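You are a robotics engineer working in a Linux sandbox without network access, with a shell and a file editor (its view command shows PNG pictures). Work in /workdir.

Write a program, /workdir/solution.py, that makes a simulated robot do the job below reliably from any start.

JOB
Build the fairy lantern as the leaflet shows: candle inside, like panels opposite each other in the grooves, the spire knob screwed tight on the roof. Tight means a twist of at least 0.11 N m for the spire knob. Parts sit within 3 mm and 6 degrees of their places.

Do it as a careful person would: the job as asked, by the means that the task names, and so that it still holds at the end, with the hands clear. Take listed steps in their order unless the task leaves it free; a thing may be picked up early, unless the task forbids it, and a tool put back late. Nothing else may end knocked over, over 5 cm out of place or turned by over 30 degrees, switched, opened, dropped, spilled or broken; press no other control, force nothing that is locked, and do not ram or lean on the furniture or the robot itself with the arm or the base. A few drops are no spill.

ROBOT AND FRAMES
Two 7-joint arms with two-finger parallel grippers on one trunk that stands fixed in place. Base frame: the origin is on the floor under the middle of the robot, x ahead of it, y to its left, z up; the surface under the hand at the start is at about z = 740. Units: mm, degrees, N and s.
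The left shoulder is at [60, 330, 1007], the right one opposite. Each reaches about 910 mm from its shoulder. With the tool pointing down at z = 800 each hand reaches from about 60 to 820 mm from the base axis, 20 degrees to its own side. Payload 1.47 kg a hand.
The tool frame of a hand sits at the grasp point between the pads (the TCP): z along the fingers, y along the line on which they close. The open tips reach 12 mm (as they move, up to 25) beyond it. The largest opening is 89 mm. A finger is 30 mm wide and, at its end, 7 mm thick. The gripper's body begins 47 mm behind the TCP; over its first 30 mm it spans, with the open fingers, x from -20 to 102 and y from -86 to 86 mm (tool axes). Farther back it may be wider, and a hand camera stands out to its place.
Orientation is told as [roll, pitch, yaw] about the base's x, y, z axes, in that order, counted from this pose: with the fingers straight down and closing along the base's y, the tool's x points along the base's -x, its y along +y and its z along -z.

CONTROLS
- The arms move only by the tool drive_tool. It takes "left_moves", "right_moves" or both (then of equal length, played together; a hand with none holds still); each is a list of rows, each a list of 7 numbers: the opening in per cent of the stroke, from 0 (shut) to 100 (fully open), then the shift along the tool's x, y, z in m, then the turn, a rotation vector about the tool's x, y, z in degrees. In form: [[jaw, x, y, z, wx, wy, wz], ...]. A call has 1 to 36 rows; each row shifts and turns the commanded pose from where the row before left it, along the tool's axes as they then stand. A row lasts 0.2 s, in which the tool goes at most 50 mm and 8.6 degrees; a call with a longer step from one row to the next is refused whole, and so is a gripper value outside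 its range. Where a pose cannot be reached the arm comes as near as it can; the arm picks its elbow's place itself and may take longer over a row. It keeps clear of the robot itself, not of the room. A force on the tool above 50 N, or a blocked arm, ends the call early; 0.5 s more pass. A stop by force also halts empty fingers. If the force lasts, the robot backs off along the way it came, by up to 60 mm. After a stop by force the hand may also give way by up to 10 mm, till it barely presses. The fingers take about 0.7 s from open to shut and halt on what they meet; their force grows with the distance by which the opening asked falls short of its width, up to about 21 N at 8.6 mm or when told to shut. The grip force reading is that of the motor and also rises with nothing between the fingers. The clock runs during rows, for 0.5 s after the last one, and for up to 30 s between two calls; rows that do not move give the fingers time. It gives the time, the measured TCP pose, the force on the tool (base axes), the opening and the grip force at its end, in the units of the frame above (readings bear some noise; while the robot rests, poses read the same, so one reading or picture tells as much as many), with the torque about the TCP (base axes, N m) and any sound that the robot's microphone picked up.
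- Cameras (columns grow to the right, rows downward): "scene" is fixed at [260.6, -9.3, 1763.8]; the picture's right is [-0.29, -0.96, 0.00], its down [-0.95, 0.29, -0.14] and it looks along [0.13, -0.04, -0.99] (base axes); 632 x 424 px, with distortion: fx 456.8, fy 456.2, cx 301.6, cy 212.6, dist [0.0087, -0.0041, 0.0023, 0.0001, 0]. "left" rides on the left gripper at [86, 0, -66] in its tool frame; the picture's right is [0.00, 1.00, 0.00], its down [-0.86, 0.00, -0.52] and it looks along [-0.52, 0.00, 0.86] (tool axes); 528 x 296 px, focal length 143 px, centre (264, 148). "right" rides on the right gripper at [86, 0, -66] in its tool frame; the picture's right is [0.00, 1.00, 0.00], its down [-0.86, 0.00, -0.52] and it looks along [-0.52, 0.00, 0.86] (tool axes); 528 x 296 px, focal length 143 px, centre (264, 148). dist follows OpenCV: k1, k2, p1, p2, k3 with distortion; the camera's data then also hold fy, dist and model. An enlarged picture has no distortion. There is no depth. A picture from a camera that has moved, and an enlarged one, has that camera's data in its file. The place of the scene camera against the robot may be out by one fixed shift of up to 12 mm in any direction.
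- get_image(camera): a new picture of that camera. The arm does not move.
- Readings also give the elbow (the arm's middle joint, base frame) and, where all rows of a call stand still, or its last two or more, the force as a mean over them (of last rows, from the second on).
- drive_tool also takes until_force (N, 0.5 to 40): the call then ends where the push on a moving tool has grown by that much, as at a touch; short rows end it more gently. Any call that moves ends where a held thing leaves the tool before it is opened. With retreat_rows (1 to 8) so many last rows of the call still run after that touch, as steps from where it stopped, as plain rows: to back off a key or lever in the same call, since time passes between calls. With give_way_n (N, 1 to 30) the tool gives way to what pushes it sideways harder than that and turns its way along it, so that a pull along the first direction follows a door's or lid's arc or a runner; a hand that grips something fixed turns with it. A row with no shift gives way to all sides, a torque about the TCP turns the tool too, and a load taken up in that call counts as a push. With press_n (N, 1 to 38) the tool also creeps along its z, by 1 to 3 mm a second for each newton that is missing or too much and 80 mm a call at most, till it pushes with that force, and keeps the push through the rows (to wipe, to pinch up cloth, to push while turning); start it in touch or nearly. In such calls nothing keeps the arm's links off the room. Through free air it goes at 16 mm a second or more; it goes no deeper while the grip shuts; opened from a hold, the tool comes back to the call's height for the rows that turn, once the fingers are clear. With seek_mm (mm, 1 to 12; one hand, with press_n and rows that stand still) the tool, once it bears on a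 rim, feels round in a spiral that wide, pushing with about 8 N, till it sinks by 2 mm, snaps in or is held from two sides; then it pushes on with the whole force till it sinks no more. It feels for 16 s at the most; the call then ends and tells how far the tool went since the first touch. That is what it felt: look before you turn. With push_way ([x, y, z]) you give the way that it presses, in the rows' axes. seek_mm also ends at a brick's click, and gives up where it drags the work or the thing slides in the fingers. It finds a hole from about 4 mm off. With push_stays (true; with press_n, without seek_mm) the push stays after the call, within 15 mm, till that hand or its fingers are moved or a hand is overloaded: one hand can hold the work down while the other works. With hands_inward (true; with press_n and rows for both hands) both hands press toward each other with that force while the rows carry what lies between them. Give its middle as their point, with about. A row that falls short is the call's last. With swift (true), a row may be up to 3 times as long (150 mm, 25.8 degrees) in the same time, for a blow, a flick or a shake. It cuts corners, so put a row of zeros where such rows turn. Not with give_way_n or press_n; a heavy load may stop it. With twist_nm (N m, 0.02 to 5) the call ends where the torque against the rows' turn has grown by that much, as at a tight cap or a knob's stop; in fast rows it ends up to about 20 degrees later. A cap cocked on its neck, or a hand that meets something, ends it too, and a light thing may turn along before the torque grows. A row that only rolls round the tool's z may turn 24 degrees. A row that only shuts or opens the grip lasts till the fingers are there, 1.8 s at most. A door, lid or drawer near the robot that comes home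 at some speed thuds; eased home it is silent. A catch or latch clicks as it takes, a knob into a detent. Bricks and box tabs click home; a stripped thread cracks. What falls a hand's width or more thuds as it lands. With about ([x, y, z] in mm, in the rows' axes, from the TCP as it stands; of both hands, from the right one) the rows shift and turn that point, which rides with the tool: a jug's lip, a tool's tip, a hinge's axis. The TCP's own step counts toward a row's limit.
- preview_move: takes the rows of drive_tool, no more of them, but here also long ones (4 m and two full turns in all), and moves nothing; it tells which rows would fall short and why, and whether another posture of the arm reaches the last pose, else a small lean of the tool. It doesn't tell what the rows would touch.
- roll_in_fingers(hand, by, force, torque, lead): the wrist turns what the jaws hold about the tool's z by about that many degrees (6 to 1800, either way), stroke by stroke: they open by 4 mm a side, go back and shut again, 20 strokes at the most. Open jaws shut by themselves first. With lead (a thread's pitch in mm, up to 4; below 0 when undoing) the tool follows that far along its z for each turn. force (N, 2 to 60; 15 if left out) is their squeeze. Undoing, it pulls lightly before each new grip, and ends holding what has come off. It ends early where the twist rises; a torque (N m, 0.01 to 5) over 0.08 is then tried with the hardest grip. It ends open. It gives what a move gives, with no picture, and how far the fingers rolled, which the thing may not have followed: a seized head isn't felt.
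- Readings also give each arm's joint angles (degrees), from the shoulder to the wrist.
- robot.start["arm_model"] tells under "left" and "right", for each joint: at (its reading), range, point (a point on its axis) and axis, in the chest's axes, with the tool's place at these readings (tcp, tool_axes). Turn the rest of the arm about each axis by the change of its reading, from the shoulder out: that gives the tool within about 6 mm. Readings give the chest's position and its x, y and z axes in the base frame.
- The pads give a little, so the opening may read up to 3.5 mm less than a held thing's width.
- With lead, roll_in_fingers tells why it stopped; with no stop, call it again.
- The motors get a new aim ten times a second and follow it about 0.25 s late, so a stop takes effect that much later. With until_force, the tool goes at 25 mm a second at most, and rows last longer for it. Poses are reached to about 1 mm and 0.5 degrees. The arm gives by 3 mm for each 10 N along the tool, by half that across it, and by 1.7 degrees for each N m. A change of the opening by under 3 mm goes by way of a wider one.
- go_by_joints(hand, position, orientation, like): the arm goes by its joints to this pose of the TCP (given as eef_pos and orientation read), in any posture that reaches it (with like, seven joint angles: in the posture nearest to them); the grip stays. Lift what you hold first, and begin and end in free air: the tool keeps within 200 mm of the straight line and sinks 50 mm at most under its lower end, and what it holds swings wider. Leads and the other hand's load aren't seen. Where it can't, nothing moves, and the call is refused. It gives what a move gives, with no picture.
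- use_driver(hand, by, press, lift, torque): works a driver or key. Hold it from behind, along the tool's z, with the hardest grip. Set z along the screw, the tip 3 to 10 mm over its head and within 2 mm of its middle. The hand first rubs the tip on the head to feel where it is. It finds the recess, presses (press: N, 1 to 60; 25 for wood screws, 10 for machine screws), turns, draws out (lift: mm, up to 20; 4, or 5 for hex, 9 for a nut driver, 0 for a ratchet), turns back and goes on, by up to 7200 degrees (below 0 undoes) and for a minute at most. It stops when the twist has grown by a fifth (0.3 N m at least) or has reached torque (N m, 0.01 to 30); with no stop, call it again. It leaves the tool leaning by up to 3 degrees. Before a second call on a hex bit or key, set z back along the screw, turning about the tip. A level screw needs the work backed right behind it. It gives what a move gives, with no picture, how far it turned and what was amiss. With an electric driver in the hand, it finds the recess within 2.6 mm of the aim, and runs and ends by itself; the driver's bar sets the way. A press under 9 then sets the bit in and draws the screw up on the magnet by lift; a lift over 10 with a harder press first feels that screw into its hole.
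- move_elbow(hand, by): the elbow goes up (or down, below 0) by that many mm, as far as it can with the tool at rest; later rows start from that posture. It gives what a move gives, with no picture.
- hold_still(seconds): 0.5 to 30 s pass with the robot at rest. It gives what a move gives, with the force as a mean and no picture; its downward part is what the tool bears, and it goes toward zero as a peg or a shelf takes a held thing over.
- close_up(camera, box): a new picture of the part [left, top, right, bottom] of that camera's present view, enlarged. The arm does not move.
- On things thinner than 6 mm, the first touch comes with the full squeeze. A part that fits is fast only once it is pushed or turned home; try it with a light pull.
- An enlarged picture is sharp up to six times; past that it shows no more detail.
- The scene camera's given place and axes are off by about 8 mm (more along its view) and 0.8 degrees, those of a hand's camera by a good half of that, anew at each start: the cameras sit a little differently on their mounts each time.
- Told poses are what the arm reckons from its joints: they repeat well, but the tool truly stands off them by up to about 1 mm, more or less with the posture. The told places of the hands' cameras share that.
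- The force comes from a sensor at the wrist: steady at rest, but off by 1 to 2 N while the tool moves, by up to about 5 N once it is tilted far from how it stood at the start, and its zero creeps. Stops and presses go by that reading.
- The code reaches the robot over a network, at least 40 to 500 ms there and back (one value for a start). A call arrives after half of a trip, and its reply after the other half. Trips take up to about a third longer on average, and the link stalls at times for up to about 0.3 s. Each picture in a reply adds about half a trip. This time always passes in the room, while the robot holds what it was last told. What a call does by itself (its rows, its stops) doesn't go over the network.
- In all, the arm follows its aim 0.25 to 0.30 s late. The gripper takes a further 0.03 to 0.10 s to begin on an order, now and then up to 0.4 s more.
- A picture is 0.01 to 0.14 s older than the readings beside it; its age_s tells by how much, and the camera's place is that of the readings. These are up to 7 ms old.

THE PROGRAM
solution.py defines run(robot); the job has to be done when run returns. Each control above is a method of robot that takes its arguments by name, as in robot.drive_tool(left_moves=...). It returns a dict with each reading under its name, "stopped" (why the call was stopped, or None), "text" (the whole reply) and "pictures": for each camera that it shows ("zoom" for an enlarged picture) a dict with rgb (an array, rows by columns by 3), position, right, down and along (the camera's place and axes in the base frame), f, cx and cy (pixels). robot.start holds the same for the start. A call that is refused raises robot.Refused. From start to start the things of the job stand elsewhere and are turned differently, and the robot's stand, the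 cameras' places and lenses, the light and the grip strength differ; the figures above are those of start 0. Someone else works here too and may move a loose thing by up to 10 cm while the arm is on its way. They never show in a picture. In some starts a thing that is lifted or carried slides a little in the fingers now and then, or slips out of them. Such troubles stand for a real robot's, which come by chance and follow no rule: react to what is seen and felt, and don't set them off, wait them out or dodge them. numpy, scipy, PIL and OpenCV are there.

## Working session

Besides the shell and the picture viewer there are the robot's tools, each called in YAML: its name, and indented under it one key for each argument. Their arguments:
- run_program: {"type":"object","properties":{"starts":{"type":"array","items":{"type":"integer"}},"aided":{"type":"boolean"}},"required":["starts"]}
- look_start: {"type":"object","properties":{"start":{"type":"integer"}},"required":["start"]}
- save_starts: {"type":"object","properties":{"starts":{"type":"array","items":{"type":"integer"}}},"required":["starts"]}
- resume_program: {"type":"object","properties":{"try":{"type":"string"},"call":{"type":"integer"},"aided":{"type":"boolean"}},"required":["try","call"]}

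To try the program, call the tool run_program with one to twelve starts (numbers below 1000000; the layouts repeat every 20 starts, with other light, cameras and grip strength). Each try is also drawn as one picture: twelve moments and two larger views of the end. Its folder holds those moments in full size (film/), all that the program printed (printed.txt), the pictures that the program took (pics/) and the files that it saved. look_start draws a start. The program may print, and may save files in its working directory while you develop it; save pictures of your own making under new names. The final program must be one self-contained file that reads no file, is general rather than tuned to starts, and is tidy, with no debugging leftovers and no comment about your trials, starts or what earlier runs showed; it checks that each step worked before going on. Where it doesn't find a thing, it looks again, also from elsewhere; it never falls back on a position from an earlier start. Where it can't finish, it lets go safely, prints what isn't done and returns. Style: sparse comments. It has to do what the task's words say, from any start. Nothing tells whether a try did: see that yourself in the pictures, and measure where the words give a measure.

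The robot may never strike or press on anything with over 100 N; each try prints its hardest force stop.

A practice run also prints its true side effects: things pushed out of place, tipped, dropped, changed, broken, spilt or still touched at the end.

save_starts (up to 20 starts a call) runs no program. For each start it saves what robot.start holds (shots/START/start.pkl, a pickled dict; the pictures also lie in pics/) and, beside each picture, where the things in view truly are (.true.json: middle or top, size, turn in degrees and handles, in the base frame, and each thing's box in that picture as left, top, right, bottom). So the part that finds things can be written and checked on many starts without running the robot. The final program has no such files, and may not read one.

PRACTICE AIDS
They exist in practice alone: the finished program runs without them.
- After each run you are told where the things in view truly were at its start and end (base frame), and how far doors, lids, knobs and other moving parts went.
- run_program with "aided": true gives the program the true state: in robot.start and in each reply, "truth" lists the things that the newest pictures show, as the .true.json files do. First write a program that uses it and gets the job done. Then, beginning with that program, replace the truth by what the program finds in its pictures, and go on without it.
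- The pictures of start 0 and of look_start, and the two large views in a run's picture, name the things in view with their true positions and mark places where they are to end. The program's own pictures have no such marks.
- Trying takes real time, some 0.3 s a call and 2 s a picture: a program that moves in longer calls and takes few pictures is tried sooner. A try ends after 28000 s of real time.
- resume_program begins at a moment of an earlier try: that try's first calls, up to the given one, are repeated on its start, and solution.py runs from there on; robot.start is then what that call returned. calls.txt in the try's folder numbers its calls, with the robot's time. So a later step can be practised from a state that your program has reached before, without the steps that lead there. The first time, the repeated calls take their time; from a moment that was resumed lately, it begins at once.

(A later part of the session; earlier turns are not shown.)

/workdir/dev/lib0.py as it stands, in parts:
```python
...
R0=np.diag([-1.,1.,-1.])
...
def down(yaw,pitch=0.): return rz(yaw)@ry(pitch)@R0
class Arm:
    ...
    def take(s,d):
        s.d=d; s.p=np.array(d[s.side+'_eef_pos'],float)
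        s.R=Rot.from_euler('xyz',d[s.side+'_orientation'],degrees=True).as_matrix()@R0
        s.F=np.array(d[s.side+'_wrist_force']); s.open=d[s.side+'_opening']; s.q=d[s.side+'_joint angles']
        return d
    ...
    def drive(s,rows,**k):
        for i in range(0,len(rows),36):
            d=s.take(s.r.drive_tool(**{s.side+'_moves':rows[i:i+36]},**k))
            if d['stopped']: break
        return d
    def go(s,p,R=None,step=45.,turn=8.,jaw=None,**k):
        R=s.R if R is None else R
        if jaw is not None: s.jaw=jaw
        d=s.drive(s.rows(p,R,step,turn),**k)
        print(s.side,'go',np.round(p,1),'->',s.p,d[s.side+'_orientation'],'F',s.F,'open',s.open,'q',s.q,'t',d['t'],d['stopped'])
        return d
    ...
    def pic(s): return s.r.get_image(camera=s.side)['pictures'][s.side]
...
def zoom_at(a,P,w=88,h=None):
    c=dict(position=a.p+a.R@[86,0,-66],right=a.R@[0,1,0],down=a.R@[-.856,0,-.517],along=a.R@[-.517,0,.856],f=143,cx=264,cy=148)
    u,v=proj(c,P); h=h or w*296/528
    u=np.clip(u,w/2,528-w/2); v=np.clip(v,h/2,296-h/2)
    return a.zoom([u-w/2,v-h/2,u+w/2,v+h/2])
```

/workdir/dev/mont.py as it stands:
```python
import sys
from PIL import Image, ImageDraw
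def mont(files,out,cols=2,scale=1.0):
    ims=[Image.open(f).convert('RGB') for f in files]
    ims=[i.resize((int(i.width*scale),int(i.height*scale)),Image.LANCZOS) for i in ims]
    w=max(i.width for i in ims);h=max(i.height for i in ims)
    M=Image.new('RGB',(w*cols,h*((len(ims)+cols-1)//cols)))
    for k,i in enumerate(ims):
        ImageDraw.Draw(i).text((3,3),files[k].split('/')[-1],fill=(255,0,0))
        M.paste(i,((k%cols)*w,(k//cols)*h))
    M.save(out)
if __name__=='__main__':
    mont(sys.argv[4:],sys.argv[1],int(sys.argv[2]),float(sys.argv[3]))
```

```bash
cd /workdir; cat >> dev/lib0.py <<'E'
class Kin:
    def __init__(s,m,chest):
        s.at=np.array(m['at']); s.pt=np.array(m['point'])+chest; s.ax=np.array(m['axis']); s.ax/=np.linalg.norm(s.ax,axis=1)[:,None]
        s.tcp=np.array(m['tcp'])+chest; s.R=np.array(m['tool_axes']).T; s.rng=np.array(m['range'])
    def fk(s,q):
        R=np.eye(3);t=np.zeros(3);P=[];A=[]
        for i in range(7):
            P.append(R@s.pt[i]+t);A.append(R@s.ax[i])
            Ri=cv2.Rodrigues(s.ax[i]*np.radians(q[i]-s.at[i]))[0]
            t=t+R@(s.pt[i]-Ri@s.pt[i]);R=R@Ri
        return R@s.tcp+t,R@s.R,np.array(P),np.array(A)
    def ik(s,p,R,q0):
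        q=np.array(q0,float);W=np.array([1,1,.3,1,1,1,1.])
        for it in range(100):
            pp,RR,P,A=s.fk(q)
            e=np.r_[p-pp,300*Rot.from_matrix(R@RR.T).as_rotvec()]
            if np.linalg.norm(e)<.05:break
            J=np.r_[np.cross(A,pp-P).T,300*A.T]*W
            dq=np.degrees(W*(J.T@np.linalg.solve(J@J.T+100*np.eye(6),e)))
            q=np.clip(q+dq*min(1,20/np.abs(dq).max()),s.rng[:,0],s.rng[:,1])
        return q,np.linalg.norm(e)
def jgo(a,p,yaw,pitch=0):
    k=Kin(a.r.start['arm_model'][a.side],np.array(a.r.start['chest position']))
    sg=1 if a.side=='right' else -1
    az=np.degrees(np.arctan2(p[1]+330*sg,p[0]-60))
    q0=[sg*az,0,0,110,0,70,(sg*(az-yaw))%360-180]
    R=down(yaw,pitch)
    q,e=k.ik(np.array(p,float),R,q0)
    o=Rot.from_matrix(R@R0).as_euler('xyz',degrees=True)
    d=a.take(a.r.go_by_joints(hand=a.side,position=list(map(float,p)),orientation=list(map(float,o)),like=list(map(float,q))))
    print(a.side,'jgo',p,yaw,np.round(q),e,'->',a.p,d[a.side+'_orientation'],a.q,d['t'],d['stopped'])
E
cat dev/lib0.py > solution.py; cat >> solution.py <<'E'
def run(robot):
    L=Arm(robot,'left'); R=Arm(robot,'right')
    jgo(L,[380,400,1050],90)
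    jgo(R,[445,-100,1000],-90)
    R.go([445,-100,900],down(-90))
    for i in range(3):
        R.drive([[100,0,0,0,0,0,0]]); print('zero',R.p,R.d['right_orientation'],R.d['t'])
    for ax in range(3):
        for dd in [.3,.3,.3,.3,-.3,-.3,-.3,-.3,2,-2]:
            r=[100,0,0,0,0,0,0]; r[1+ax]=dd/1000
            R.drive([r]); print('step',ax,dd,R.p,R.d['right_orientation'],R.d['t'])
    for tgt in ([480,-60,880],[400,-120,920],[445,-100,900]):
        R.go(tgt,down(-90))
        for i in range(3): R.go(tgt,down(-90))
    B=np.array([445,-15,771.]); data=[]
    for a,yaws in ((R,[0,-45,-90,-135,-180,-225,-270]),(L,[0,45,90,135,180,225,270])):
        if a is L:
            R.go([445,-50,1000],down(-180)); R.go([380,-400,1050],down(-90))
            L.go([445,30,1000],down(45))
        for k,yaw in enumerate(yaws):
            for pitch,h in ((0,150),(25,200)):
                Rt=down(yaw,pitch)
                along=Rt@np.array([-.517,0,.856])
                cam=B-along*(h+60)
                a.go(cam-Rt@np.array([86,0,-66]),Rt)
                z=zoom_at(a,B,230 if pitch==0 else 170)
                data.append(dict(side=a.side,p=a.p,R=a.R,q=a.q,pic=z))
        data.append(dict(side=a.side,p=a.p,R=a.R,q=a.q,pic=a.pic()))
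    pickle.dump(data,open('cal.pkl','wb'))
E
```

```text
(no output)
```

run_program:
  starts: [0]

```text
start 0: the program ran to its end; ended at 108 s after 109 calls; force stops 0; side effects: none; picture: runs/003_start0/film.png
truly, at the start (base frame, mm): electric candle middle [289.0, -199.0, 777.0], turned -52.0 degrees; grooved post middle [330.0, 145.0, 813.0], turned -90.0 degrees; grooved post middle [400.0, 145.0, 813.0], turned -90.0 degrees; grooved post middle [470.0, 145.0, 813.0], turned -90.0 degrees; grooved post middle [540.0, 145.0, 813.0], turned -90.0 degrees; moon panel middle [327.0, 247.0, 803.0], turned -90.0 degrees; star panel middle [397.0, 247.0, 803.0], turned -90.0 degrees; moon panel middle [537.0, 247.0, 803.0], turned -90.0 degrees; star panel middle [467.0, 247.0, 803.0], turned -90.0 degrees; lantern roof middle [531.0, -205.0, 785.0], turned 75.0 degrees; spire knob middle [475.0, -333.0, 770.0], turned -38.0 degrees; lantern base middle [445.0, -15.0, 761.0], turned -90.0 degrees; lantern project board middle [435.0, -15.0, 754.0], turned -90.0 degrees; lantern leaflet middle [774.0, 68.0, 873.0], turned -82.0 degrees; purple t-shirt middle [625.0, 494.0, 775.0], its own corners (two of the hem, then the upper outer ends) [[668.0, 494.0, 745.0], [625.0, 510.0, 745.0], [576.0, 574.0, 745.0], [635.0, 388.0, 747.0]], the middle of its top edge [574.0, 470.0, 745.0], 20% lying open
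truly, at the end (base frame, mm): electric candle middle [289.0, -199.0, 777.0], turned -52.0 degrees; grooved post middle [330.0, 145.0, 813.0], turned -90.0 degrees; grooved post middle [400.0, 145.0, 813.0], turned -90.0 degrees; grooved post middle [470.0, 145.0, 813.0], turned -90.0 degrees; grooved post middle [540.0, 145.0, 813.0], turned -90.0 degrees; moon panel middle [327.0, 247.0, 803.0], turned -90.0 degrees; star panel middle [397.0, 247.0, 803.0], turned -90.0 degrees; moon panel middle [537.0, 247.0, 803.0], turned -90.0 degrees; star panel middle [467.0, 247.0, 803.0], turned -90.0 degrees; lantern roof middle [531.0, -205.0, 785.0], turned 75.0 degrees; spire knob middle [475.0, -333.0, 770.0], turned -38.0 degrees; lantern base middle [445.0, -15.0, 761.0], turned -90.0 degrees; lantern project board middle [435.0, -15.0, 754.0], turned -90.0 degrees; lantern leaflet middle [774.0, 68.0, 873.0], turned -82.0 degrees; green t-shirt middle [616.0, -524.0, 775.0], its own corners (two of the hem, then the upper outer ends) [[572.0, -524.0, 745.0], [615.0, -540.0, 745.0], [664.0, -604.0, 745.0], [605.0, -418.0, 747.0]], the middle of its top edge [666.0, -499.0, 745.0], 20% lying open; shirt basket middle [620.0, -520.0, 765.0], turned -90.0 degrees
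 0.1 0.1] open 88.8 q [34.7, -38.1, -34.4, 129.8, -20.6, 83.6, -81.2] t 79.2 None
left go [ 445   30 1000] -> [445.3  29.8 998.9] [0.2, -0.1, 44.8] F [-0.1  0.1  0. ] open 88.8 q [13.9, 2.9, 24.6, 108.5, -1.4, 69.1, -96.2] t 81.8 None
left go [422.4 -15.  884.8] -> [422.5 -15.  884.9] [-0.1, -0.2, -0.1] F [0.1 0.  0.2] open 88.8 q [16.0, 12.5, 29.0, 117.5, -7.8, 51.6, -130.9] t 83.6 None
left go [467.3 -15.  933.4] -> [467.6 -14.9 933.5] [-0.1, 25.1, 0.1] F [-0.4 -0.9  0.1] open 88.8 q [13.7, 34.3, 28.4, 78.8, 0.6, 89.7, -139.5] t 85.1 None
left go [429.  -31.  884.8] -> [429.6 -31.1 884.4] [0.1, 0.0, 45.1] F [ 0.   0.  -0.2] open 88.8 q [23.5, 15.1, 22.3, 113.4, -7.1, 52.9, -85.5] t 87.3 None
left go [4.608e+02 8.000e-01 9.334e+02] -> [4.607e+02 5.000e-01 9.335e+02] [0.1, 24.7, 45.0] F [ 0.1 -0.1 -0.2] open 88.8 q [8.5, 16.8, 23.8, 104.7, 18.9, 67.1, -111.8] t 89.0 None
left go [445.  -37.6 884.8] -> [445.9 -37.2 884.7] [0.0, 0.1, 90.4] F [-0.1  0.2  0.1] open 88.8 q [28.0, 17.4, 16.9, 109.7, -6.1, 53.7, -41.8] t 91.1 None
left go [445.    7.3 933.4] -> [444.2   6.3 933.3] [-0.1, 24.9, 89.8] F [ 0.1  0.  -0.2] open 88.8 q [14.8, 0.3, 18.7, 127.5, 31.3, 42.3, -78.3] t 92.6 None
left go [461.  -31.  884.8] -> [460.6 -29.5 885.1] [0.1, 0.1, 135.0] F [-0.4 -0.1 -0.3] open 88.8 q [28.1, 18.3, 15.1, 108.2, -5.7, 54.2, 0.8] t 94.8 None
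left go [4.292e+02 8.000e-01 9.334e+02] -> [4.291e+02 2.000e-01 9.330e+02] [0.2, 24.7, 134.9] F [ 0.   0.2 -0.5] open 88.8 q [25.7, -6.4, 16.1, 139.3, 8.7, 22.4, -10.5] t 96.3 None
left go [467.6 -15.  884.8] -> [467.6 -14.7 884.6] [-0.1, 0.2, -179.7] F [-0.1 -0.3  0.1] open 88.8 q [26.2, 17.6, 15.4, 109.3, -6.0, 53.8, 44.8] t 98.5 None
left go [422.7 -15.  933.4] -> [422.7 -15.5 933.9] [0.2, 25.2, 179.9] F [-0.3  0.3 -0.2] open 88.8 q [32.8, -1.5, 16.2, 130.4, -30.5, 37.8, 71.1] t 100.1 None
left go [461.    1.  884.8] -> [4.610e+02 8.000e-01 8.851e+02] [-0.1, -0.1, -135.3] F [-0.3 -0.2  0.2] open 88.8 q [27.5, 14.7, 12.7, 112.9, -3.9, 52.9, 86.8] t 102.2 None
left go [429.2 -30.8 933.4] -> [430.1 -29.4 932. ] [-0.1, 24.7, -134.7] F [-0.1  0.3 -0.7] open 88.8 q [42.3, 13.7, 12.8, 107.7, -29.9, 66.8, 114.1] t 103.7 None
left go [445.    7.6 884.8] -> [445.1   7.  886. ] [0.2, 0.1, -90.0] F [-0.2 -0.1  0.2] open 88.8 q [32.2, 11.5, 8.3, 116.8, -2.3, 51.7, 131.7] t 105.9 None
left go [445.  -37.3 933.4] -> [444.9 -37.1 932.9] [-0.2, 25.0, -90.1] F [-0.5 -0.1  0. ] open 88.8 q [44.9, 29.8, 7.7, 81.7, -18.7, 89.4, 145.9] t 107.5 None
```

```bash
cd /workdir/runs/003_start0; ls; head -50 printed.txt | cut -c1-170; cd pics; python3 /workdir/dev/mont.py /workdir/pics/a.png 4 0.8 $(ls *zoom.png | head -12)
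```

```text
cal.pkl
calls.txt
film
film.png
pics
printed.txt
solution.py
left jgo [380, 400, 1050] 90 [ -12.  -30.   -0.  131.   -0.   79. -102.] 0.027097576020914064 -> [ 379.5  400.2 1050. ] [0.0, 0.2, 90.0] [-10.7, -29.7, -1.4, 130.9, -0.5,
right jgo [445, -100, 1000] -90 [ 31.  -5.   0. 117.  -0.  68. -59.] 0.004216568414506851 -> [ 445.2 -100.2  999.6] [0.1, 0.0, -90.1] [30.8, -5.2, 0.1, 117.4, 0.0, 67.7, 
right go [ 445 -100  900] -> [444.5 -99.4 901.2] [-0.1, -0.1, -90.0] F [ 0.  -0.1  0.2] open 88.8 q [30.5, 0.7, 0.5, 127.6, -0.1, 51.8, -59.0] t 5.3 None
zero [444.2 -99.9 900.7] [-0.1, -0.1, -90.0] 6.1
zero [444.2 -99.9 900.8] [-0.1, -0.1, -90.0] 6.9
zero [444.2 -99.9 900.7] [-0.1, -0.1, -90.0] 7.7
step 0 0.3 [444.2 -99.9 900.7] [-0.1, -0.1, -90.0] 8.5
step 0 0.3 [444.6 -98.7 900.6] [-0.1, -0.1, -90.0] 9.3
step 0 0.3 [444.7 -98.8 900.6] [-0.1, -0.1, -90.0] 10.1
step 0 0.3 [444.7 -98.8 900.7] [-0.1, -0.1, -90.0] 10.9
step 0 -0.3 [444.7 -98.8 900.7] [-0.1, -0.1, -90.0] 11.7
step 0 -0.3 [444.7 -98.8 900.7] [-0.1, -0.1, -90.0] 12.4
step 0 -0.3 [444.7 -98.8 900.7] [-0.1, -0.1, -90.0] 13.2
step 0 -0.3 [ 444.5 -100.   900.7] [-0.1, -0.1, -90.0] 14.0
step 0 2 [445.1 -97.8 900.5] [-0.1, -0.1, -90.0] 14.8
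step 0 -2 [ 444.7 -100.1  900.6] [0.0, -0.1, -90.0] 15.6
step 1 0.3 [ 444.6 -100.   900.6] [-0.1, -0.1, -90.0] 16.4
step 1 0.3 [ 445.7 -100.1  900.6] [-0.1, -0.1, -90.0] 17.2
step 1 0.3 [ 445.6 -100.   900.6] [-0.1, -0.1, -90.0] 18.0
step 1 0.3 [ 445.6 -100.   900.6] [-0.1, -0.1, -90.0] 18.8
step 1 -0.3 [ 445.6 -100.   900.6] [-0.1, -0.1, -90.0] 19.5
step 1 -0.3 [ 445.6 -100.   900.6] [-0.1, -0.1, -90.0] 20.3
step 1 -0.3 [ 445.6 -100.   900.6] [-0.1, -0.1, -90.0] 21.1
step 1 -0.3 [444.4 -99.9 900.8] [-0.1, -0.1, -90.0] 21.9
step 1 2 [446.9 -99.7 900.6] [-0.1, -0.1, -90.0] 22.7
step 1 -2 [444.5 -99.8 900.6] [0.0, -0.1, -90.0] 23.5
step 2 0.3 [444.5 -99.9 900.5] [-0.1, -0.1, -90.0] 24.3
step 2 0.3 [444.5 -99.9 899.6] [-0.1, -0.1, -90.0] 25.1
step 2 0.3 [444.5 -99.8 899.7] [-0.1, -0.1, -90.0] 25.9
step 2 0.3 [444.5 -99.8 899.7] [-0.1, -0.1, -90.0] 26.6
step 2 -0.3 [444.5 -99.8 899.7] [-0.1, -0.1, -90.0] 27.4
step 2 -0.3 [444.5 -99.8 899.7] [-0.1, -0.1, -90.0] 28.2
step 2 -0.3 [444.5 -99.8 899.7] [-0.1, -0.1, -90.0] 29.0
step 2 -0.3 [ 444.7 -100.   900.9] [-0.1, -0.1, -90.0] 29.8
step 2 2 [ 444.7 -100.1  898.5] [-0.1, -0.1, -90.0] 30.6
step 2 -2 [444.6 -99.9 900.4] [0.0, -0.1, -90.0] 31.4
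right go [480 -60 880] -> [479.8 -60.1 880.9] [-0.1, -0.1, -90.0] F [ 0.  -0.2 -0.3] open 88.8 q [31.2, 11.3, 1.6, 117.9, -0.4, 50.9, -56.9] t 33.1 None
right go [480 -60 880] -> [479.8 -60.2 879.5] [-0.1, -0.1, -90.0] F [ 0.3 -0.1 -0.1] open 88.8 q [31.2, 11.4, 1.6, 117.9, -0.4, 50.8, -56.9] t 33.9 None
right go [480 -60 880] -> [479.9 -59.  879.5] [0.1, 0.4, -90.0] F [ 0.1  0.1 -0.1] open 88.8 q [31.1, 11.3, 1.7, 118.2, 0.0, 50.2, -57.2] t 35.6 None
right go [480 -60 880] -> [481.  -60.4 879.6] [-0.1, -0.1, -90.0] F [-0.2  0.1 -0.1] open 88.8 q [31.2, 11.6, 1.6, 117.7, -0.4, 50.8, -57.0] t 36.4 None
right go [ 400 -120  920] -> [ 399.1 -120.1  920.1] [0.0, 0.0, -90.0] F [-0.1 -0.2 -0.1] open 88.8 q [30.2, -10.2, 1.5, 136.0, 0.3, 54.2, -58.4] t 37.8 None
right go [ 400 -120  920] -> [ 400.2 -120.   920.1] [-0.1, -0.1, -90.0] F [-0.1 -0.2 -0.2] open 88.8 q [30.2, -9.9, 1.5, 135.7, 0.3, 54.3, -58.5] t 38.5 None
right go [ 400 -120  920] -> [ 400.  -119.9  920. ] [-0.1, -0.1, -90.0] F [-0.1  0.  -0.2] open 88.8 q [30.2, -9.9, 1.5, 135.7, 0.3, 54.3, -58.5] t 39.3 None
right go [ 400 -120  920] -> [ 400.  -120.1  919.9] [0.1, 0.4, -90.0] F [-0.1 -0.1  0. ] open 88.8 q [30.2, -10.2, 1.3, 136.1, 0.7, 53.8, -58.9] t 40.1 None
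right go [ 445 -100  900] -> [ 445.9 -100.3  900.4] [0.1, -0.2, -90.0] F [ 0.6 -0.4  0. ] open 88.8 q [29.7, 0.8, 1.2, 127.6, -0.3, 51.7, -58.9] t 41.1 None
right go [ 445 -100  900] -> [444.3 -99.7 899.9] [0.2, -0.3, -89.9] F [ 0.2 -0.3 -0.1] open 88.8 q [29.8, 0.6, 1.3, 127.9, -0.5, 51.4, -58.6] t 41.9 None
right go [ 445 -100  900] -> [ 445.5 -100.3  900.1] [-0.1, 0.3, -89.9] F [ 0.1 -0.1  0. ] open 88.8 q [29.5, 0.7, 1.1, 127.8, 0.4, 51.4, -59.6] t 42.7 None
right go [ 445 -100  900] -> [444.3 -99.7 899.9] [-0.1, 0.3, -89.9] F [ 0.2 -0.3 -0.1] open 88.8 q [29.6, 0.6, 1.2, 127.9, 0.4, 51.4, -59.5] t 43.5 None
right go [422.4 -15.  884.8] -> [423.4 -14.7 883.2] [-0.5, 0.0, 0.1] F [-0.1 -0.1  0.1] open 88.8 q [31.2, 8.3, 10.2, 121.5, -2.3, 50.7, -137.4] t 46.5 None
right go [467.3 -15.  933.4] -> [466.3 -16.  934.5] [0.1, 24.8, -0.4] F [-0.1 -0.3 -0.4] open 88.8 q [24.1, 27.6, 9.6, 84.9, 9.1, 88.7, -148.0] t 48.1 None
```

View /workdir/pics/a.png

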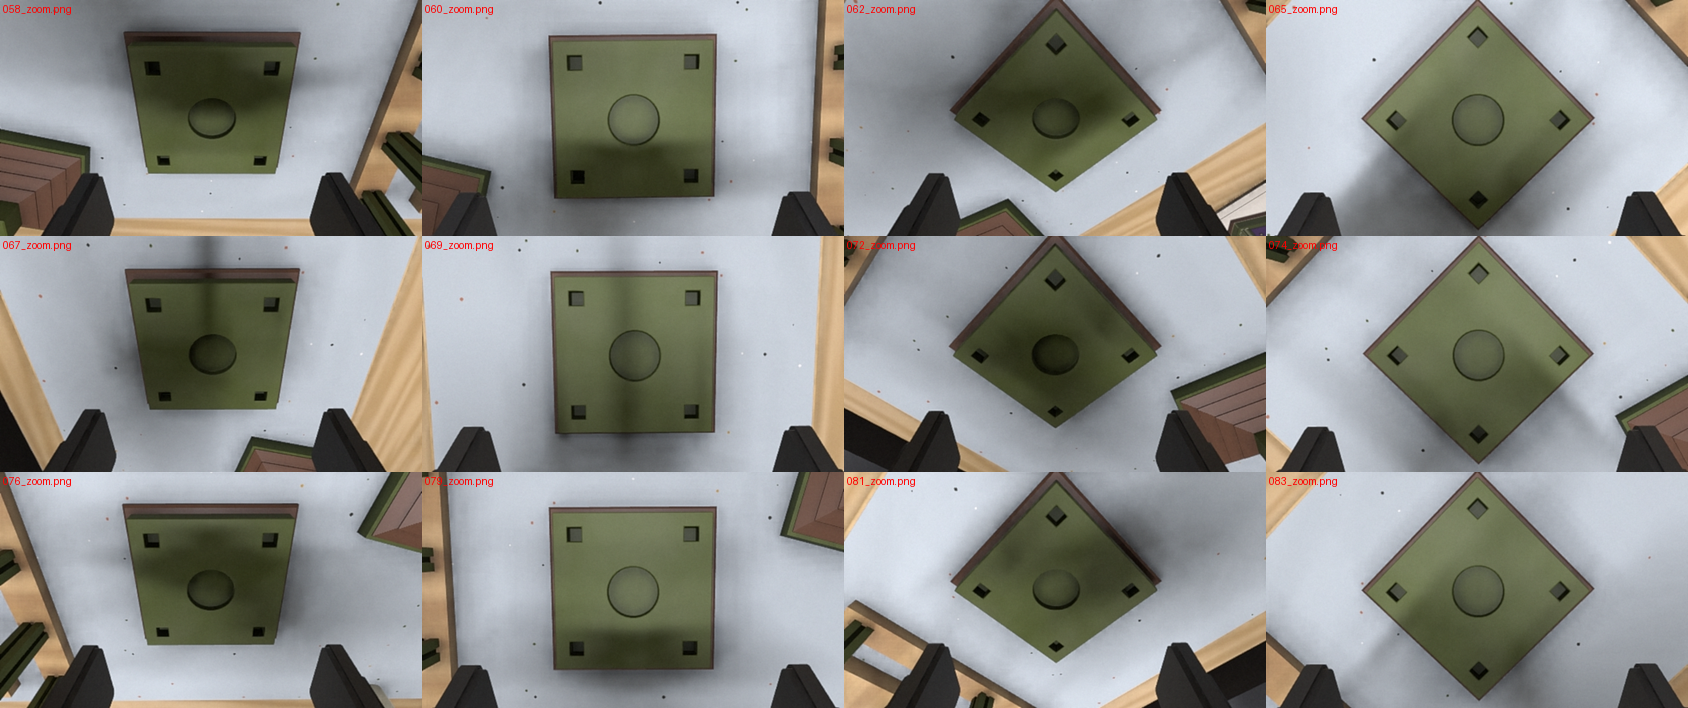

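```bash
cd /workdir; cat > dev/rect.py <<'E'
import numpy as np, cv2, json
from PIL import Image
def load(f):
    c=json.load(open(f[:-4]+'.json')); c={k:(np.array(v) if isinstance(v,list) else v) for k,v in c.items()}
    c['rgb']=np.array(Image.open(f).convert('RGB')); return c
def proj(c,P):
    d=np.array(P,float)-np.array(c['position']); z=d@np.array(c['along'])
    return np.stack([c['cx']+c['f']*(d@np.array(c['right']))/z,c['cy']+c['f']*(d@np.array(c['down']))/z],-1)
def rect(c,O,U,V,hu,hv,s=6,grid=10,gamma=1.0):
    u=np.arange(-hu*s,hu*s+1)/s; v=np.arange(-hv*s,hv*s+1)/s
    P=np.array(O,float)+u[None,:,None]*np.array(U)+v[:,None,None]*np.array(V)
    q=(proj(c,P)-.5).astype(np.float32)
    im=cv2.remap(c['rgb'],q[...,0],q[...,1],cv2.INTER_CUBIC)
    im=(255*(im/255.)**gamma).astype(np.uint8)
    if grid:
        for k in range(-(hu//grid),hu//grid+1):
            x=int((k*grid+hu)*s); im[::4,x]=(255,0,0); cv2.putText(im,str(k*grid),(x+2,12),0,.4,(255,0,0))
        for k in range(-(hv//grid),hv//grid+1):
            y=int((k*grid+hv)*s); im[y,::4]=(255,0,0); cv2.putText(im,str(k*grid),(2,y-2),0,.4,(255,0,0))
    return im
E
python3 -c "
import sys; sys.path.insert(0,'dev')
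from rect import *
a=rect(load('runs/003_start0/pics/060_zoom.png'),[445,-15,771],[0,1,0],[1,0,0],70,70,6,10,.7)
b=rect(load('runs/002_start0/pics/010_zoom.png'),[445,-15,771],[0,1,0],[1,0,0],70,70,6,10,.7)
Image.fromarray(np.hstack([a,b])).save('pics/a.png')
"
```

```text
(no output)
```

View /workdir/pics/a.png

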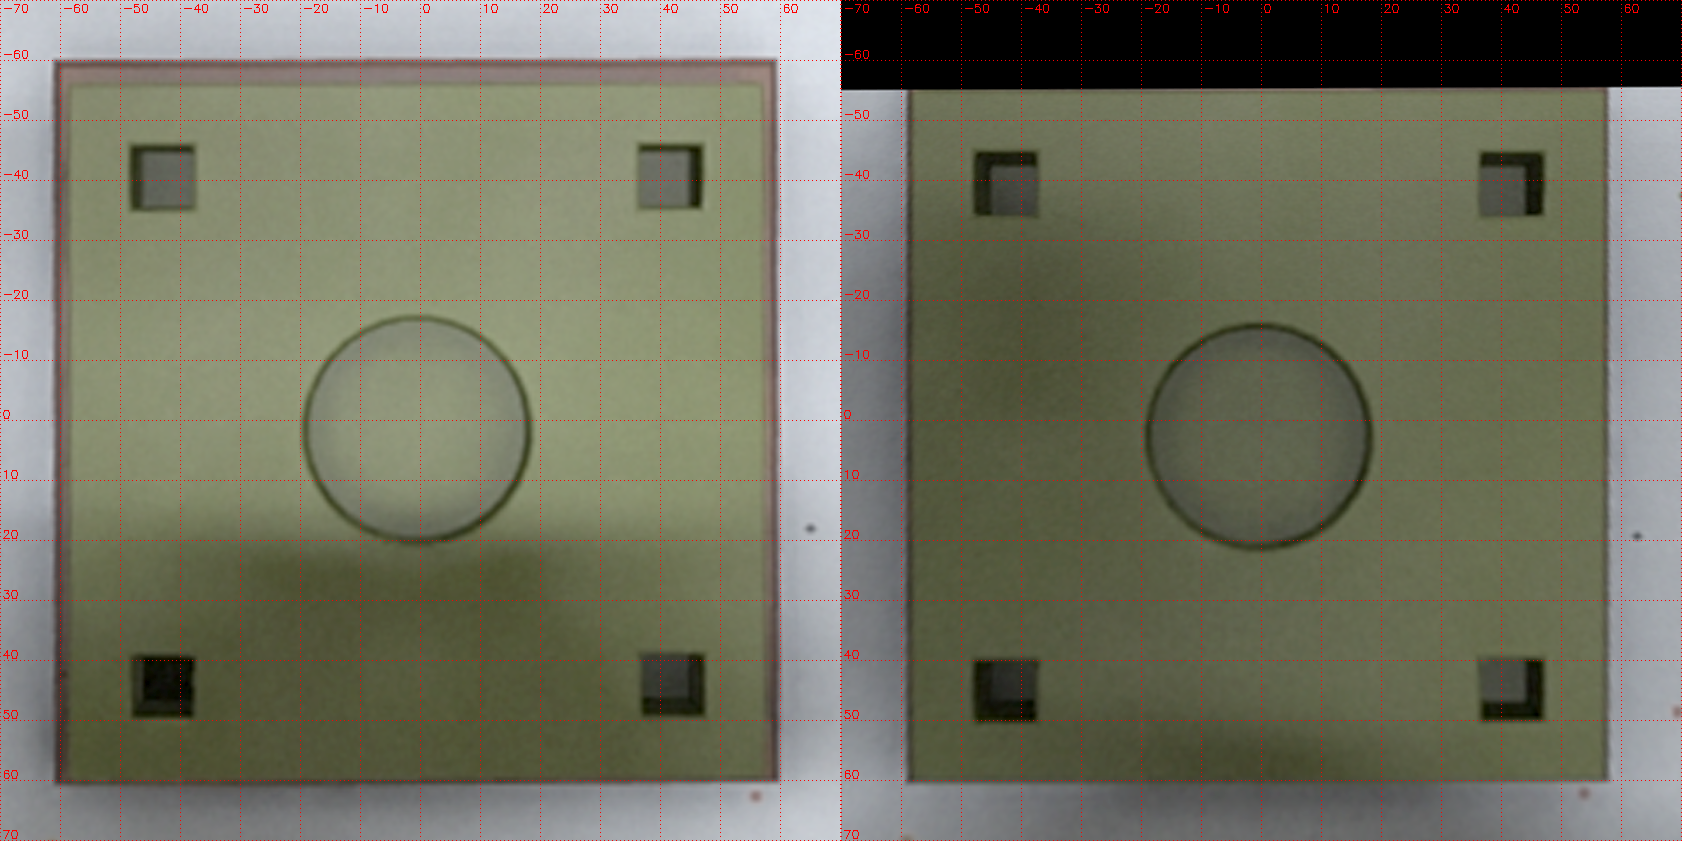

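```bash
cd /workdir; cat > dev/cal1.py <<'E'
import numpy as np, cv2, pickle, sys
from scipy.optimize import least_squares
from scipy.spatial.transform import Rotation as Rot
from scipy.ndimage import map_coordinates
np.set_printoptions(precision=2,suppress=True,linewidth=160)
data=pickle.load(open(sys.argv[1],'rb'))
B0=np.array(eval(sys.argv[2]),float)
def model(b,g):
    pitch,size=g[:2]
    P=[];N=[]
    for sx in (-1,1):
        for sy in (-1,1):
            for n in ((1,0),(-1,0),(0,1),(0,-1)):
                for t in (-.3,-.1,.1,.3):
                    P.append([sx*pitch/2+size*(n[0]/2-t*n[1]),sy*pitch/2+size*(n[1]/2+t*n[0]),0]);N.append([n[0],n[1],0])
    R=Rot.from_rotvec([0,0,b[3]],degrees=True).as_matrix()
    return np.array(P)@R.T+b[:3],np.array(N)@R.T
def cam(c,e,w=np.zeros(3)):
    A=np.c_[c['right'],c['down'],c['along']]
    return c['position']+A@e[:3]+w,A@Rot.from_rotvec(e[3:6],degrees=True).as_matrix(),c['f']*(1+e[6]/100)
def proj(c,e,P,w=np.zeros(3)):
    o,A,f=cam(c,e,w); d=(P-o)@A
    return d[:,:2]/d[:,2:]*f+[c['cx'],c['cy']]
def match(c,e,P,N,rng,w=np.zeros(3)):
    im=cv2.GaussianBlur(c['rgb'][...,1].astype(np.float32),(0,0),.6)
    u=proj(c,e,P,w); t=proj(c,e,P+.1*np.cross([0,0,1],N),w)-u; t/=np.linalg.norm(t,axis=1)[:,None]
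    n=np.c_[t[:,1],-t[:,0]]; n*=np.sign(np.sum(n*(proj(c,e,P+.1*N,w)-u),1))[:,None]
    s=np.arange(-rng,rng+.01,.25)
    q=u[:,None]+s[None,:,None]*n[:,None]-.5
    pr=map_coordinates(im,[q[...,1],q[...,0]],order=3,mode='nearest')
    g=pr[:,4:]-pr[:,:-4]; ss=s[2:-2]
    k=np.clip(np.argmax(g*np.exp(-.5*(ss/rng*1.5)**2),1),1,len(ss)-2); i=np.arange(len(k))
    for _ in range(3):
        k=np.clip(k+(g[i,k+1]>g[i,k])*1-((g[i,k-1]>g[i,k])&(g[i,k+1]<=g[i,k]))*1,1,len(ss)-2)
    a,b,cc=g[i,k-1],g[i,k],g[i,k+1]
    off=ss[k]+.25*np.clip(.5*(a-cc)/(a-2*b+cc-1e-6),-1,1)
    return u+off[:,None]*n,n,(b>3)*1.
for side in ('right','left'):
    D=[d for d in data if d['side']==side and d['pic']['f']>150]
    for freef in (0,1):
        x=np.r_[np.zeros(7),B0,0,84,10.6]
        for rng in (7,7,5,3,2,2):
            P,N=model(x[7:11],x[11:])
            M=[match(d['pic'],x[:7],P,N,rng) for d in D]
            def res(x):
                P,N=model(x[7:11],x[11:])
                return np.concatenate([np.sum((proj(d['pic'],x[:7],P)-m[0])*m[1],1)*m[2] for d,m in zip(D,M)]+[[x[6]*(1e3 if not freef else 0)]])
            r=least_squares(res,x,loss='soft_l1',f_scale=.5); x=r.x
        print(side,'cam',x[:7],'base',x[7:11],'geom',x[11:],'rms',np.std(r.fun))
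        if not freef:
          for d in D:
            w=np.zeros(3)
            for it in range(3):
                m=match(d['pic'],x[:7],P,N,2,w)
                r=least_squares(lambda w:np.sum((proj(d['pic'],x[:7],P,w)-m[0])*m[1],1)*m[2],w,loss='soft_l1',f_scale=.3);w=r.x
            print('   ',w,round(np.std(r.fun),2),np.array(d['q']))
E
python3 dev/cal1.py runs/003_start0/cal.pkl [445,-15,771]
```

```text
right cam [-0.78  0.33 -0.27  0.23  0.24  0.23 -0.  ] base [446.23 -15.13 769.86  -0.06] geom [85.04 10.95] rms 0.43640340339517114
    [-0.02 -0.11 -0.28] 0.21 [  31.2    8.3   10.2  121.5   -2.3   50.7 -137.4]
    [ 0.01  0.04 -0.3 ] 0.33 [  24.1   27.6    9.6   84.9    9.1   88.7 -148. ]
    [ 0.18 -0.09 -0.2 ] 0.24 [ 35.8  10.4   6.2 118.5  -1.1  51.1 -92.6]
    [ 0.09 -0.01  0.16] 0.32 [  22.5   13.3    4.6  107.4   24.1   69.5 -118.4]
    [-0.06 -0.12  0.03] 0.21 [ 42.   13.1  -1.  114.7   0.5  52.1 -49.1]
    [0.11 0.16 0.2 ] 0.21 [ 33.   -2.7  -2.8 130.8  32.   43.  -81.7]
    [-0.18  0.08  0.03] 0.24 [ 40.3  14.6  -0.9 112.6   0.2  53.   -5.9]
    [-0.2   0.08  0.38] 0.25 [ 39.8 -10.   -1.1 143.4   6.5  21.8 -12. ]
    [ 0.2  -0.04 -0.13] 0.25 [ 36.3  14.    1.5 113.5  -0.4  52.8  37.9]
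    [-0.13 -0.12 -0.5 ] 0.24 [ 42.1  -5.7   4.  135.4 -30.1  36.1  68.7]
    [0.01 0.02 0.14] 0.19 [ 36.4  11.2   0.5 117.3  -0.5  51.6  82. ]
    [ 0.33 -0.44 -0.01] 0.25 [ 49.1   8.9   2.9 113.6 -28.   63.8 111.2]
    [-0.37 -0.1   0.25] 0.21 [ 39.5   8.3  -2.1 121.1  -0.1  50.8 127.4]
    [ 0.25  0.55 -0.13] 0.27 [ 52.7  24.5  -5.1  89.7 -14.2  84.6 141.6]
right cam [-0.76  0.77 -0.96  0.32  0.23  0.26 -1.41] base [446.23 -15.13 770.16  -0.08] geom [86.38 11.12] rms 0.4339180291043055
left cam [ 2.74 -0.32  2.79 -0.02 -0.18 -0.24 -0.  ] base [444.82 -15.52 771.3   -0.17] geom [85.03 10.9 ] rms 0.41117290631578096
    [-0.2  -0.08  0.18] 0.22 [  16.    12.5   29.   117.5   -7.8   51.6 -130.9]
    [-0.03  0.11 -0.27] 0.27 [  13.7   34.3   28.4   78.8    0.6   89.7 -139.5]
    [ 0.   -0.15 -0.22] 0.3 [ 23.5  15.1  22.3 113.4  -7.1  52.9 -85.5]
    [-0.05  0.14 -0.06] 0.35 [   8.5   16.8   23.8  104.7   18.9   67.1 -111.8]
    [ 0.39  0.11 -0.04] 0.24 [ 28.   17.4  16.9 109.7  -6.1  53.7 -41.8]
    [ 0.11 -0.15  0.4 ] 0.23 [ 14.8   0.3  18.7 127.5  31.3  42.3 -78.3]
    [-0.1   0.17  0.05] 0.24 [ 28.1  18.3  15.1 108.2  -5.7  54.2   0.8]
    [0.05 0.25 0.22] 0.26 [ 25.7  -6.4  16.1 139.3   8.7  22.4 -10.5]
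    [ 0.02 -0.22 -0.07] 0.22 [ 26.2  17.6  15.4 109.3  -6.   53.8  44.8]
    [-0.22 -0.28  0.06] 0.27 [ 32.8  -1.5  16.2 130.4 -30.5  37.8  71.1]
    [ 0.1  -0.19  0.14] 0.27 [ 27.5  14.7  12.7 112.9  -3.9  52.9  86.8]
    [-0.2   0.08 -0.59] 0.27 [ 42.3  13.7  12.8 107.7 -29.9  66.8 114.1]
    [ 0.24 -0.   -0.03] 0.21 [ 32.2  11.5   8.3 116.8  -2.3  51.7 131.7]
    [-0.06  0.15 -0.28] 0.25 [ 44.9  29.8   7.7  81.7 -18.7  89.4 145.9]
left cam [ 2.74 -0.23  2.65 -0.01 -0.18 -0.24 -0.32] base [444.82 -15.52 771.37  -0.17] geom [85.33 10.94] rms 0.4109512668118273
```

```bash
cd /workdir; cat >> dev/lib0.py <<'E'
np.set_printoptions(precision=2,suppress=True,linewidth=200)
class Arm2(Arm):
    def __init__(s,robot,side):
        super().__init__(robot,side); s.sync(); s.jaw=min(100,s.open/.888)
    def sync(s): s.cp=s.p.copy(); s.cR=s.R.copy()
    def rows(s,p,R,step=45.,turn=8.,jaw=None,n=None):
        p0,R0_=s.p,s.R; s.p,s.R=s.cp,s.cR
        out=super().rows(p,R,step,turn,jaw,n); s.p,s.R=p0,R0_
        return out
    def say(s,tag,d):
        print(s.side[0],tag,'p',s.p,'o',d[s.side+'_orientation'],'F',s.F,'M',d[s.side+'_moment'],'w',s.open,d[s.side+'_finger_force'],'t',d['t'],d['stopped'],[ (k,v) for k,v in d.items() if not k.startswith(('left','right','chest','truth','pictures','text','stopped')) and k!='t'])
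    def go(s,p,R=None,step=45.,turn=8.,jaw=None,rest=0,**k):
        R=s.cR if R is None else R
        if jaw is not None: s.jaw=jaw
        d=s.drive(s.rows(p,R,step,turn)+[[s.jaw,0,0,0,0,0,0]]*rest,**k)
        s.cp=np.array(p,float); s.cR=R
        s.say('go %s'%np.array(p),d)
        if d['stopped'] or (np.linalg.norm(s.p-s.cp)>1.5 and np.linalg.norm(s.F)<3): s.sync()
        return d
    def fine(s,p,R=None):
        s.go(p,R,rest=3)
        for i in range(3):
            if np.abs(s.p-p).max()<.6:break
            s.cp=s.cp+.7*(s.p-s.cp); s.go(p,R,rest=3)
    def grip(s,jaw):
        s.jaw=jaw; d=s.drive([[float(jaw),0,0,0,0,0,0]]*2); s.say('grip',d); return d
    def press(s,n,rows=4,**k):
        d=s.drive([[s.jaw,0,0,0,0,0,0]]*rows,press_n=n,**k); s.say('press',d); s.cp=s.p.copy(); return d
    def view(s,P,dist,yaw,pitch):
        Rt=down(yaw,pitch); cam=np.array(P)-Rt@np.array([-.517,0,.856])*dist
        return cam-Rt@np.array([86,0,-66]),Rt
def truth(d,name):
    for t in d.get('truth',[]):
        if name in t['name']: print('   T',t['name'],t['centre'],t['yaw'],t['tilt'],t['foot_top_z'])
E
cat dev/lib0.py > solution.py; cat >> solution.py <<'E'
def run(robot):
    L=Arm2(robot,'left'); R=Arm2(robot,'right')
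    jgo(L,[380,400,1050],90); L.sync()
    jgo(R,[380,-200,1000],-90); R.sync()
    BR=np.array([446.2,-15.1,769.9]); BL=np.array([444.8,-15.5,771.3])
    # candle
    R.go([290,-199,860],down(-90)); zoom_at(R,[289,-199,777],88)
    R.fine([290,-199,785]); R.grip(0); R.pic()
    R.go([290,-199,880]); R.go([400,-100,1000]); R.pic(); zoom_at(R,R.p,150)
    L.go(*L.view([400,-100,990],260,-90+360-1e-3,0)) if False else None
    L.go([400,150,1050],down(180)); L.go([400,150,1050],down(270))
    L.go(*L.view([400,-100,990],260,270,-55)); L.pic(); zoom_at(L,[400,-100,990],88)
    L.go([400,300,1050],down(270))
    R.go([BR[0],BR[1],830]); R.fine([BR[0],BR[1],812]); zoom_at(R,BR,110)
    d=R.go([BR[0],BR[1],790],step=2,until_force=6); print(d['text'])
    d=R.press(12); print(d['text'])
    R.grip(60); R.go([BR[0],BR[1],880]); d=robot.get_image(camera='right'); truth(d,'candle')
    R.go([400,-300,1000],jaw=100)
    # post
    L.go([400,250,1000],down(180)); L.go([330,145,950],down(90),jaw=45)
    L.fine([330,144.5,860]); L.pic(); L.grip(0)
    L.go([330,144.5,890],step=6); L.go([330,144.5,1000]); L.go([400,60,1050]); L.pic(); zoom_at(L,L.p+[0,0,-50],120,120)
    R.go([400,-250,1050],down(-180)); R.go([400,-250,1050],down(-270))
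    R.go(*R.view([400,60,970],230,-270,-55)); R.pic(); zoom_at(R,[400,60,1000],170); zoom_at(R,[400,60,950],88);  zoom_at(R,[400,60,1050],88)
    R.go([400,-300,1050],down(-270))
    S=BL+[42.5,-42.5,0]
    L.go([S[0],S[1],920]); L.fine([S[0],S[1],885]); zoom_at(L,S,88); L.pic()
    d=L.go([S[0],S[1],860],step=2,until_force=5); print(d['text'])
    d=L.press(12); print(d['text'])
    d=L.press(25); print(d['text'])
    L.go(L.cp+[0,0,8],step=1,until_force=4); L.press(15)
    L.grip(45); L.go([S[0],S[1],950]); d=robot.get_image(camera='left'); truth(d,'post');truth(d,'base')
E
```

```text
(no output)
```

run_program:
  starts: [0]
  aided: true

```text
start 0: the program ran to its end; ended at 83 s after 62 calls; force stops 0; side effects: none; picture: runs/004_start0/film.png
truly, at the start (base frame, mm): electric candle middle [289.0, -199.0, 777.0], turned -52.0 degrees; grooved post middle [330.0, 145.0, 813.0], turned -90.0 degrees; grooved post middle [400.0, 145.0, 813.0], turned -90.0 degrees; grooved post middle [470.0, 145.0, 813.0], turned -90.0 degrees; grooved post middle [540.0, 145.0, 813.0], turned -90.0 degrees; moon panel middle [327.0, 247.0, 803.0], turned -90.0 degrees; star panel middle [397.0, 247.0, 803.0], turned -90.0 degrees; moon panel middle [537.0, 247.0, 803.0], turned -90.0 degrees; star panel middle [467.0, 247.0, 803.0], turned -90.0 degrees; lantern roof middle [531.0, -205.0, 785.0], turned 75.0 degrees; spire knob middle [475.0, -333.0, 770.0], turned -38.0 degrees; lantern base middle [445.0, -15.0, 761.0], turned -90.0 degrees; lantern project board middle [435.0, -15.0, 754.0], turned -90.0 degrees; lantern leaflet middle [774.0, 68.0, 873.0], turned -82.0 degrees; purple t-shirt middle [625.0, 494.0, 775.0], its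 own corners (two of the hem, then the upper outer ends) [[668.0, 494.0, 745.0], [625.0, 510.0, 745.0], [576.0, 574.0, 745.0], [635.0, 388.0, 747.0]], the middle of its top edge [574.0, 470.0, 745.0], 20% lying open
truly, at the end (base frame, mm): electric candle middle [345.0, -279.0, 777.0], turned -62.0 degrees; grooved post middle [487.0, -59.0, 821.0], turned -90.0 degrees; grooved post middle [400.0, 145.0, 813.0], turned -90.0 degrees; grooved post middle [470.0, 145.0, 813.0], turned -90.0 degrees; grooved post middle [540.0, 145.0, 813.0], turned -90.0 degrees; moon panel middle [327.0, 247.0, 803.0], turned -90.0 degrees; moon panel middle [537.0, 247.0, 803.0], turned -90.0 degrees; star panel middle [467.0, 247.0, 803.0], turned -90.0 degrees; lantern roof middle [531.0, -205.0, 785.0], turned 75.0 degrees; spire knob middle [475.0, -333.0, 770.0], turned -38.0 degrees; lantern base middle [444.0, -16.0, 761.0], turned -90.0 degrees; lantern project board middle [435.0, -15.0, 754.0], turned -90.0 degrees; lantern leaflet middle [774.0, 68.0, 873.0], turned -82.0 degrees; green t-shirt middle [616.0, -524.0, 775.0], its own corners (two of the hem, then the upper outer ends) [[572.0, -524.0, 745.0], [615.0, -540.0, 745.0], [664.0, -604.0, 745.0], [605.0, -418.0, 747.0]], the middle of its top edge [666.0, -499.0, 745.0], 20% lying open; shirt basket middle [620.0, -520.0, 765.0], turned -90.0 degrees
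.6, 29.8, 30.7, 98.1, -17.9, 57.3, -36.2]
left_elbow: [228.9, 252.1, 1239.1]
right_eef_pos: [401.1, -300.3, 1049.3]
right_orientation: [0.0, -0.1, 90.0]
right_wrist_force: [0.4, -0.1, -0.3]
right_mean force: [0.04, -0.07, -0.22]
right_moment: [0.02, 0.05, -0.01]
right_opening: 88.8
right_finger_force: 0.0
right_joint angles: [-19.8, -28.7, 19.5, 128.7, 9.5, 78.8, 85.6]
right_elbow: [-26.0, -280.9, 1287.9]
left joints allow a turn about the tool's z of: [160.0, -230.0]
chest position: [0.0, -0.2, 1007.0]
chest axes: [[1.0, 0.0, -0.0002], [0.0, 1.0, 0.0], [0.0002, 0.0, 1.0]]
l press p [487.4 -60.9 857. ] o [-0.2, 0.1, 89.9] F [-3.   0.3 11.6] M [0.03, 0.22, -0.01] w 17.9 20.7 t 77.2 None []
t: 77.2
left_eef_pos: [487.4, -60.9, 857.0]
left_orientation: [-0.2, 0.1, 89.9]
left_wrist_force: [-3.0, 0.3, 11.6]
left_mean force: [-2.63, 0.72, 9.97]
left_moment: [0.03, 0.22, -0.01]
left_opening: 17.9
left_finger_force: 20.7
left_joint angles: [16.8, 30.8, 30.4, 98.5, -18.4, 55.5, -35.8]
left_elbow: [233.1, 250.0, 1236.0]
right_eef_pos: [400.7, -300.2, 1049.5]
right_orientation: [0.0, -0.1, 90.0]
right_wrist_force: [-0.1, -0.1, -0.3]
right_mean force: [-0.1, -0.05, -0.21]
right_moment: [0.01, -0.02, 0.0]
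right_opening: 88.8
right_finger_force: 0.1
right_joint angles: [-19.8, -28.7, 19.5, 128.7, 9.5, 78.8, 85.6]
right_elbow: [-26.0, -280.9, 1287.9]
left joints allow a turn about the tool's z of: [160.0, -230.0]
chest position: [-0.4, -0.2, 1007.0]
chest axes: [[1.0, 0.0, 0.0002], [0.0, 1.0, 0.0], [-0.0002, 0.0, 1.0]]
l go [487.4 -60.9 865. ] p [487.2 -60.3 856.6] o [-0.1, 0.2, 89.9] F [-0.6 -0.9  0.5] M [-0.09, 0.05, 0.0] w 17.9 20.8 t 78.2 stopped in row 2 (left hand): the force on the tool changed by as much as was asked; the commanded pose now lies on the row's line, as far along as the tool got []
l press p [487.6 -60.2 854. ] o [0.0, 0.1, 89.8] F [-3.   0.  11.9] M [0.0, 0.13, 0.0] w 17.9 20.7 t 79.6 None []
l grip p [487.5 -60.  854. ] o [0.0, 0.1, 89.8] F [-0.1  0.2  0. ] M [-0.02, -0.01, -0.01] w 39.6 0.1 t 81.2 None []
l go [487.3 -58.  950. ] p [487.2 -56.3 941.8] o [0.1, -0.3, 89.9] F [-0.2  0.  -0.2] M [0.0, -0.02, -0.01] w 39.6 0.1 t 82.4 None []
   T grooved post [487.0, -59.0, 821.0] -90.0 0 [761.0, 881.0]
   T grooved post [400.0, 145.0, 813.0] -90.0 0 [753.0, 873.0]
   T grooved post [470.0, 145.0, 813.0] -90.0 0 [753.0, 873.0]
   T grooved post [540.0, 145.0, 813.0] -90.0 0 [753.0, 873.0]
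   T lantern base [444.0, -16.0, 761.0] -90.0 0 [751.0, 771.0]
```

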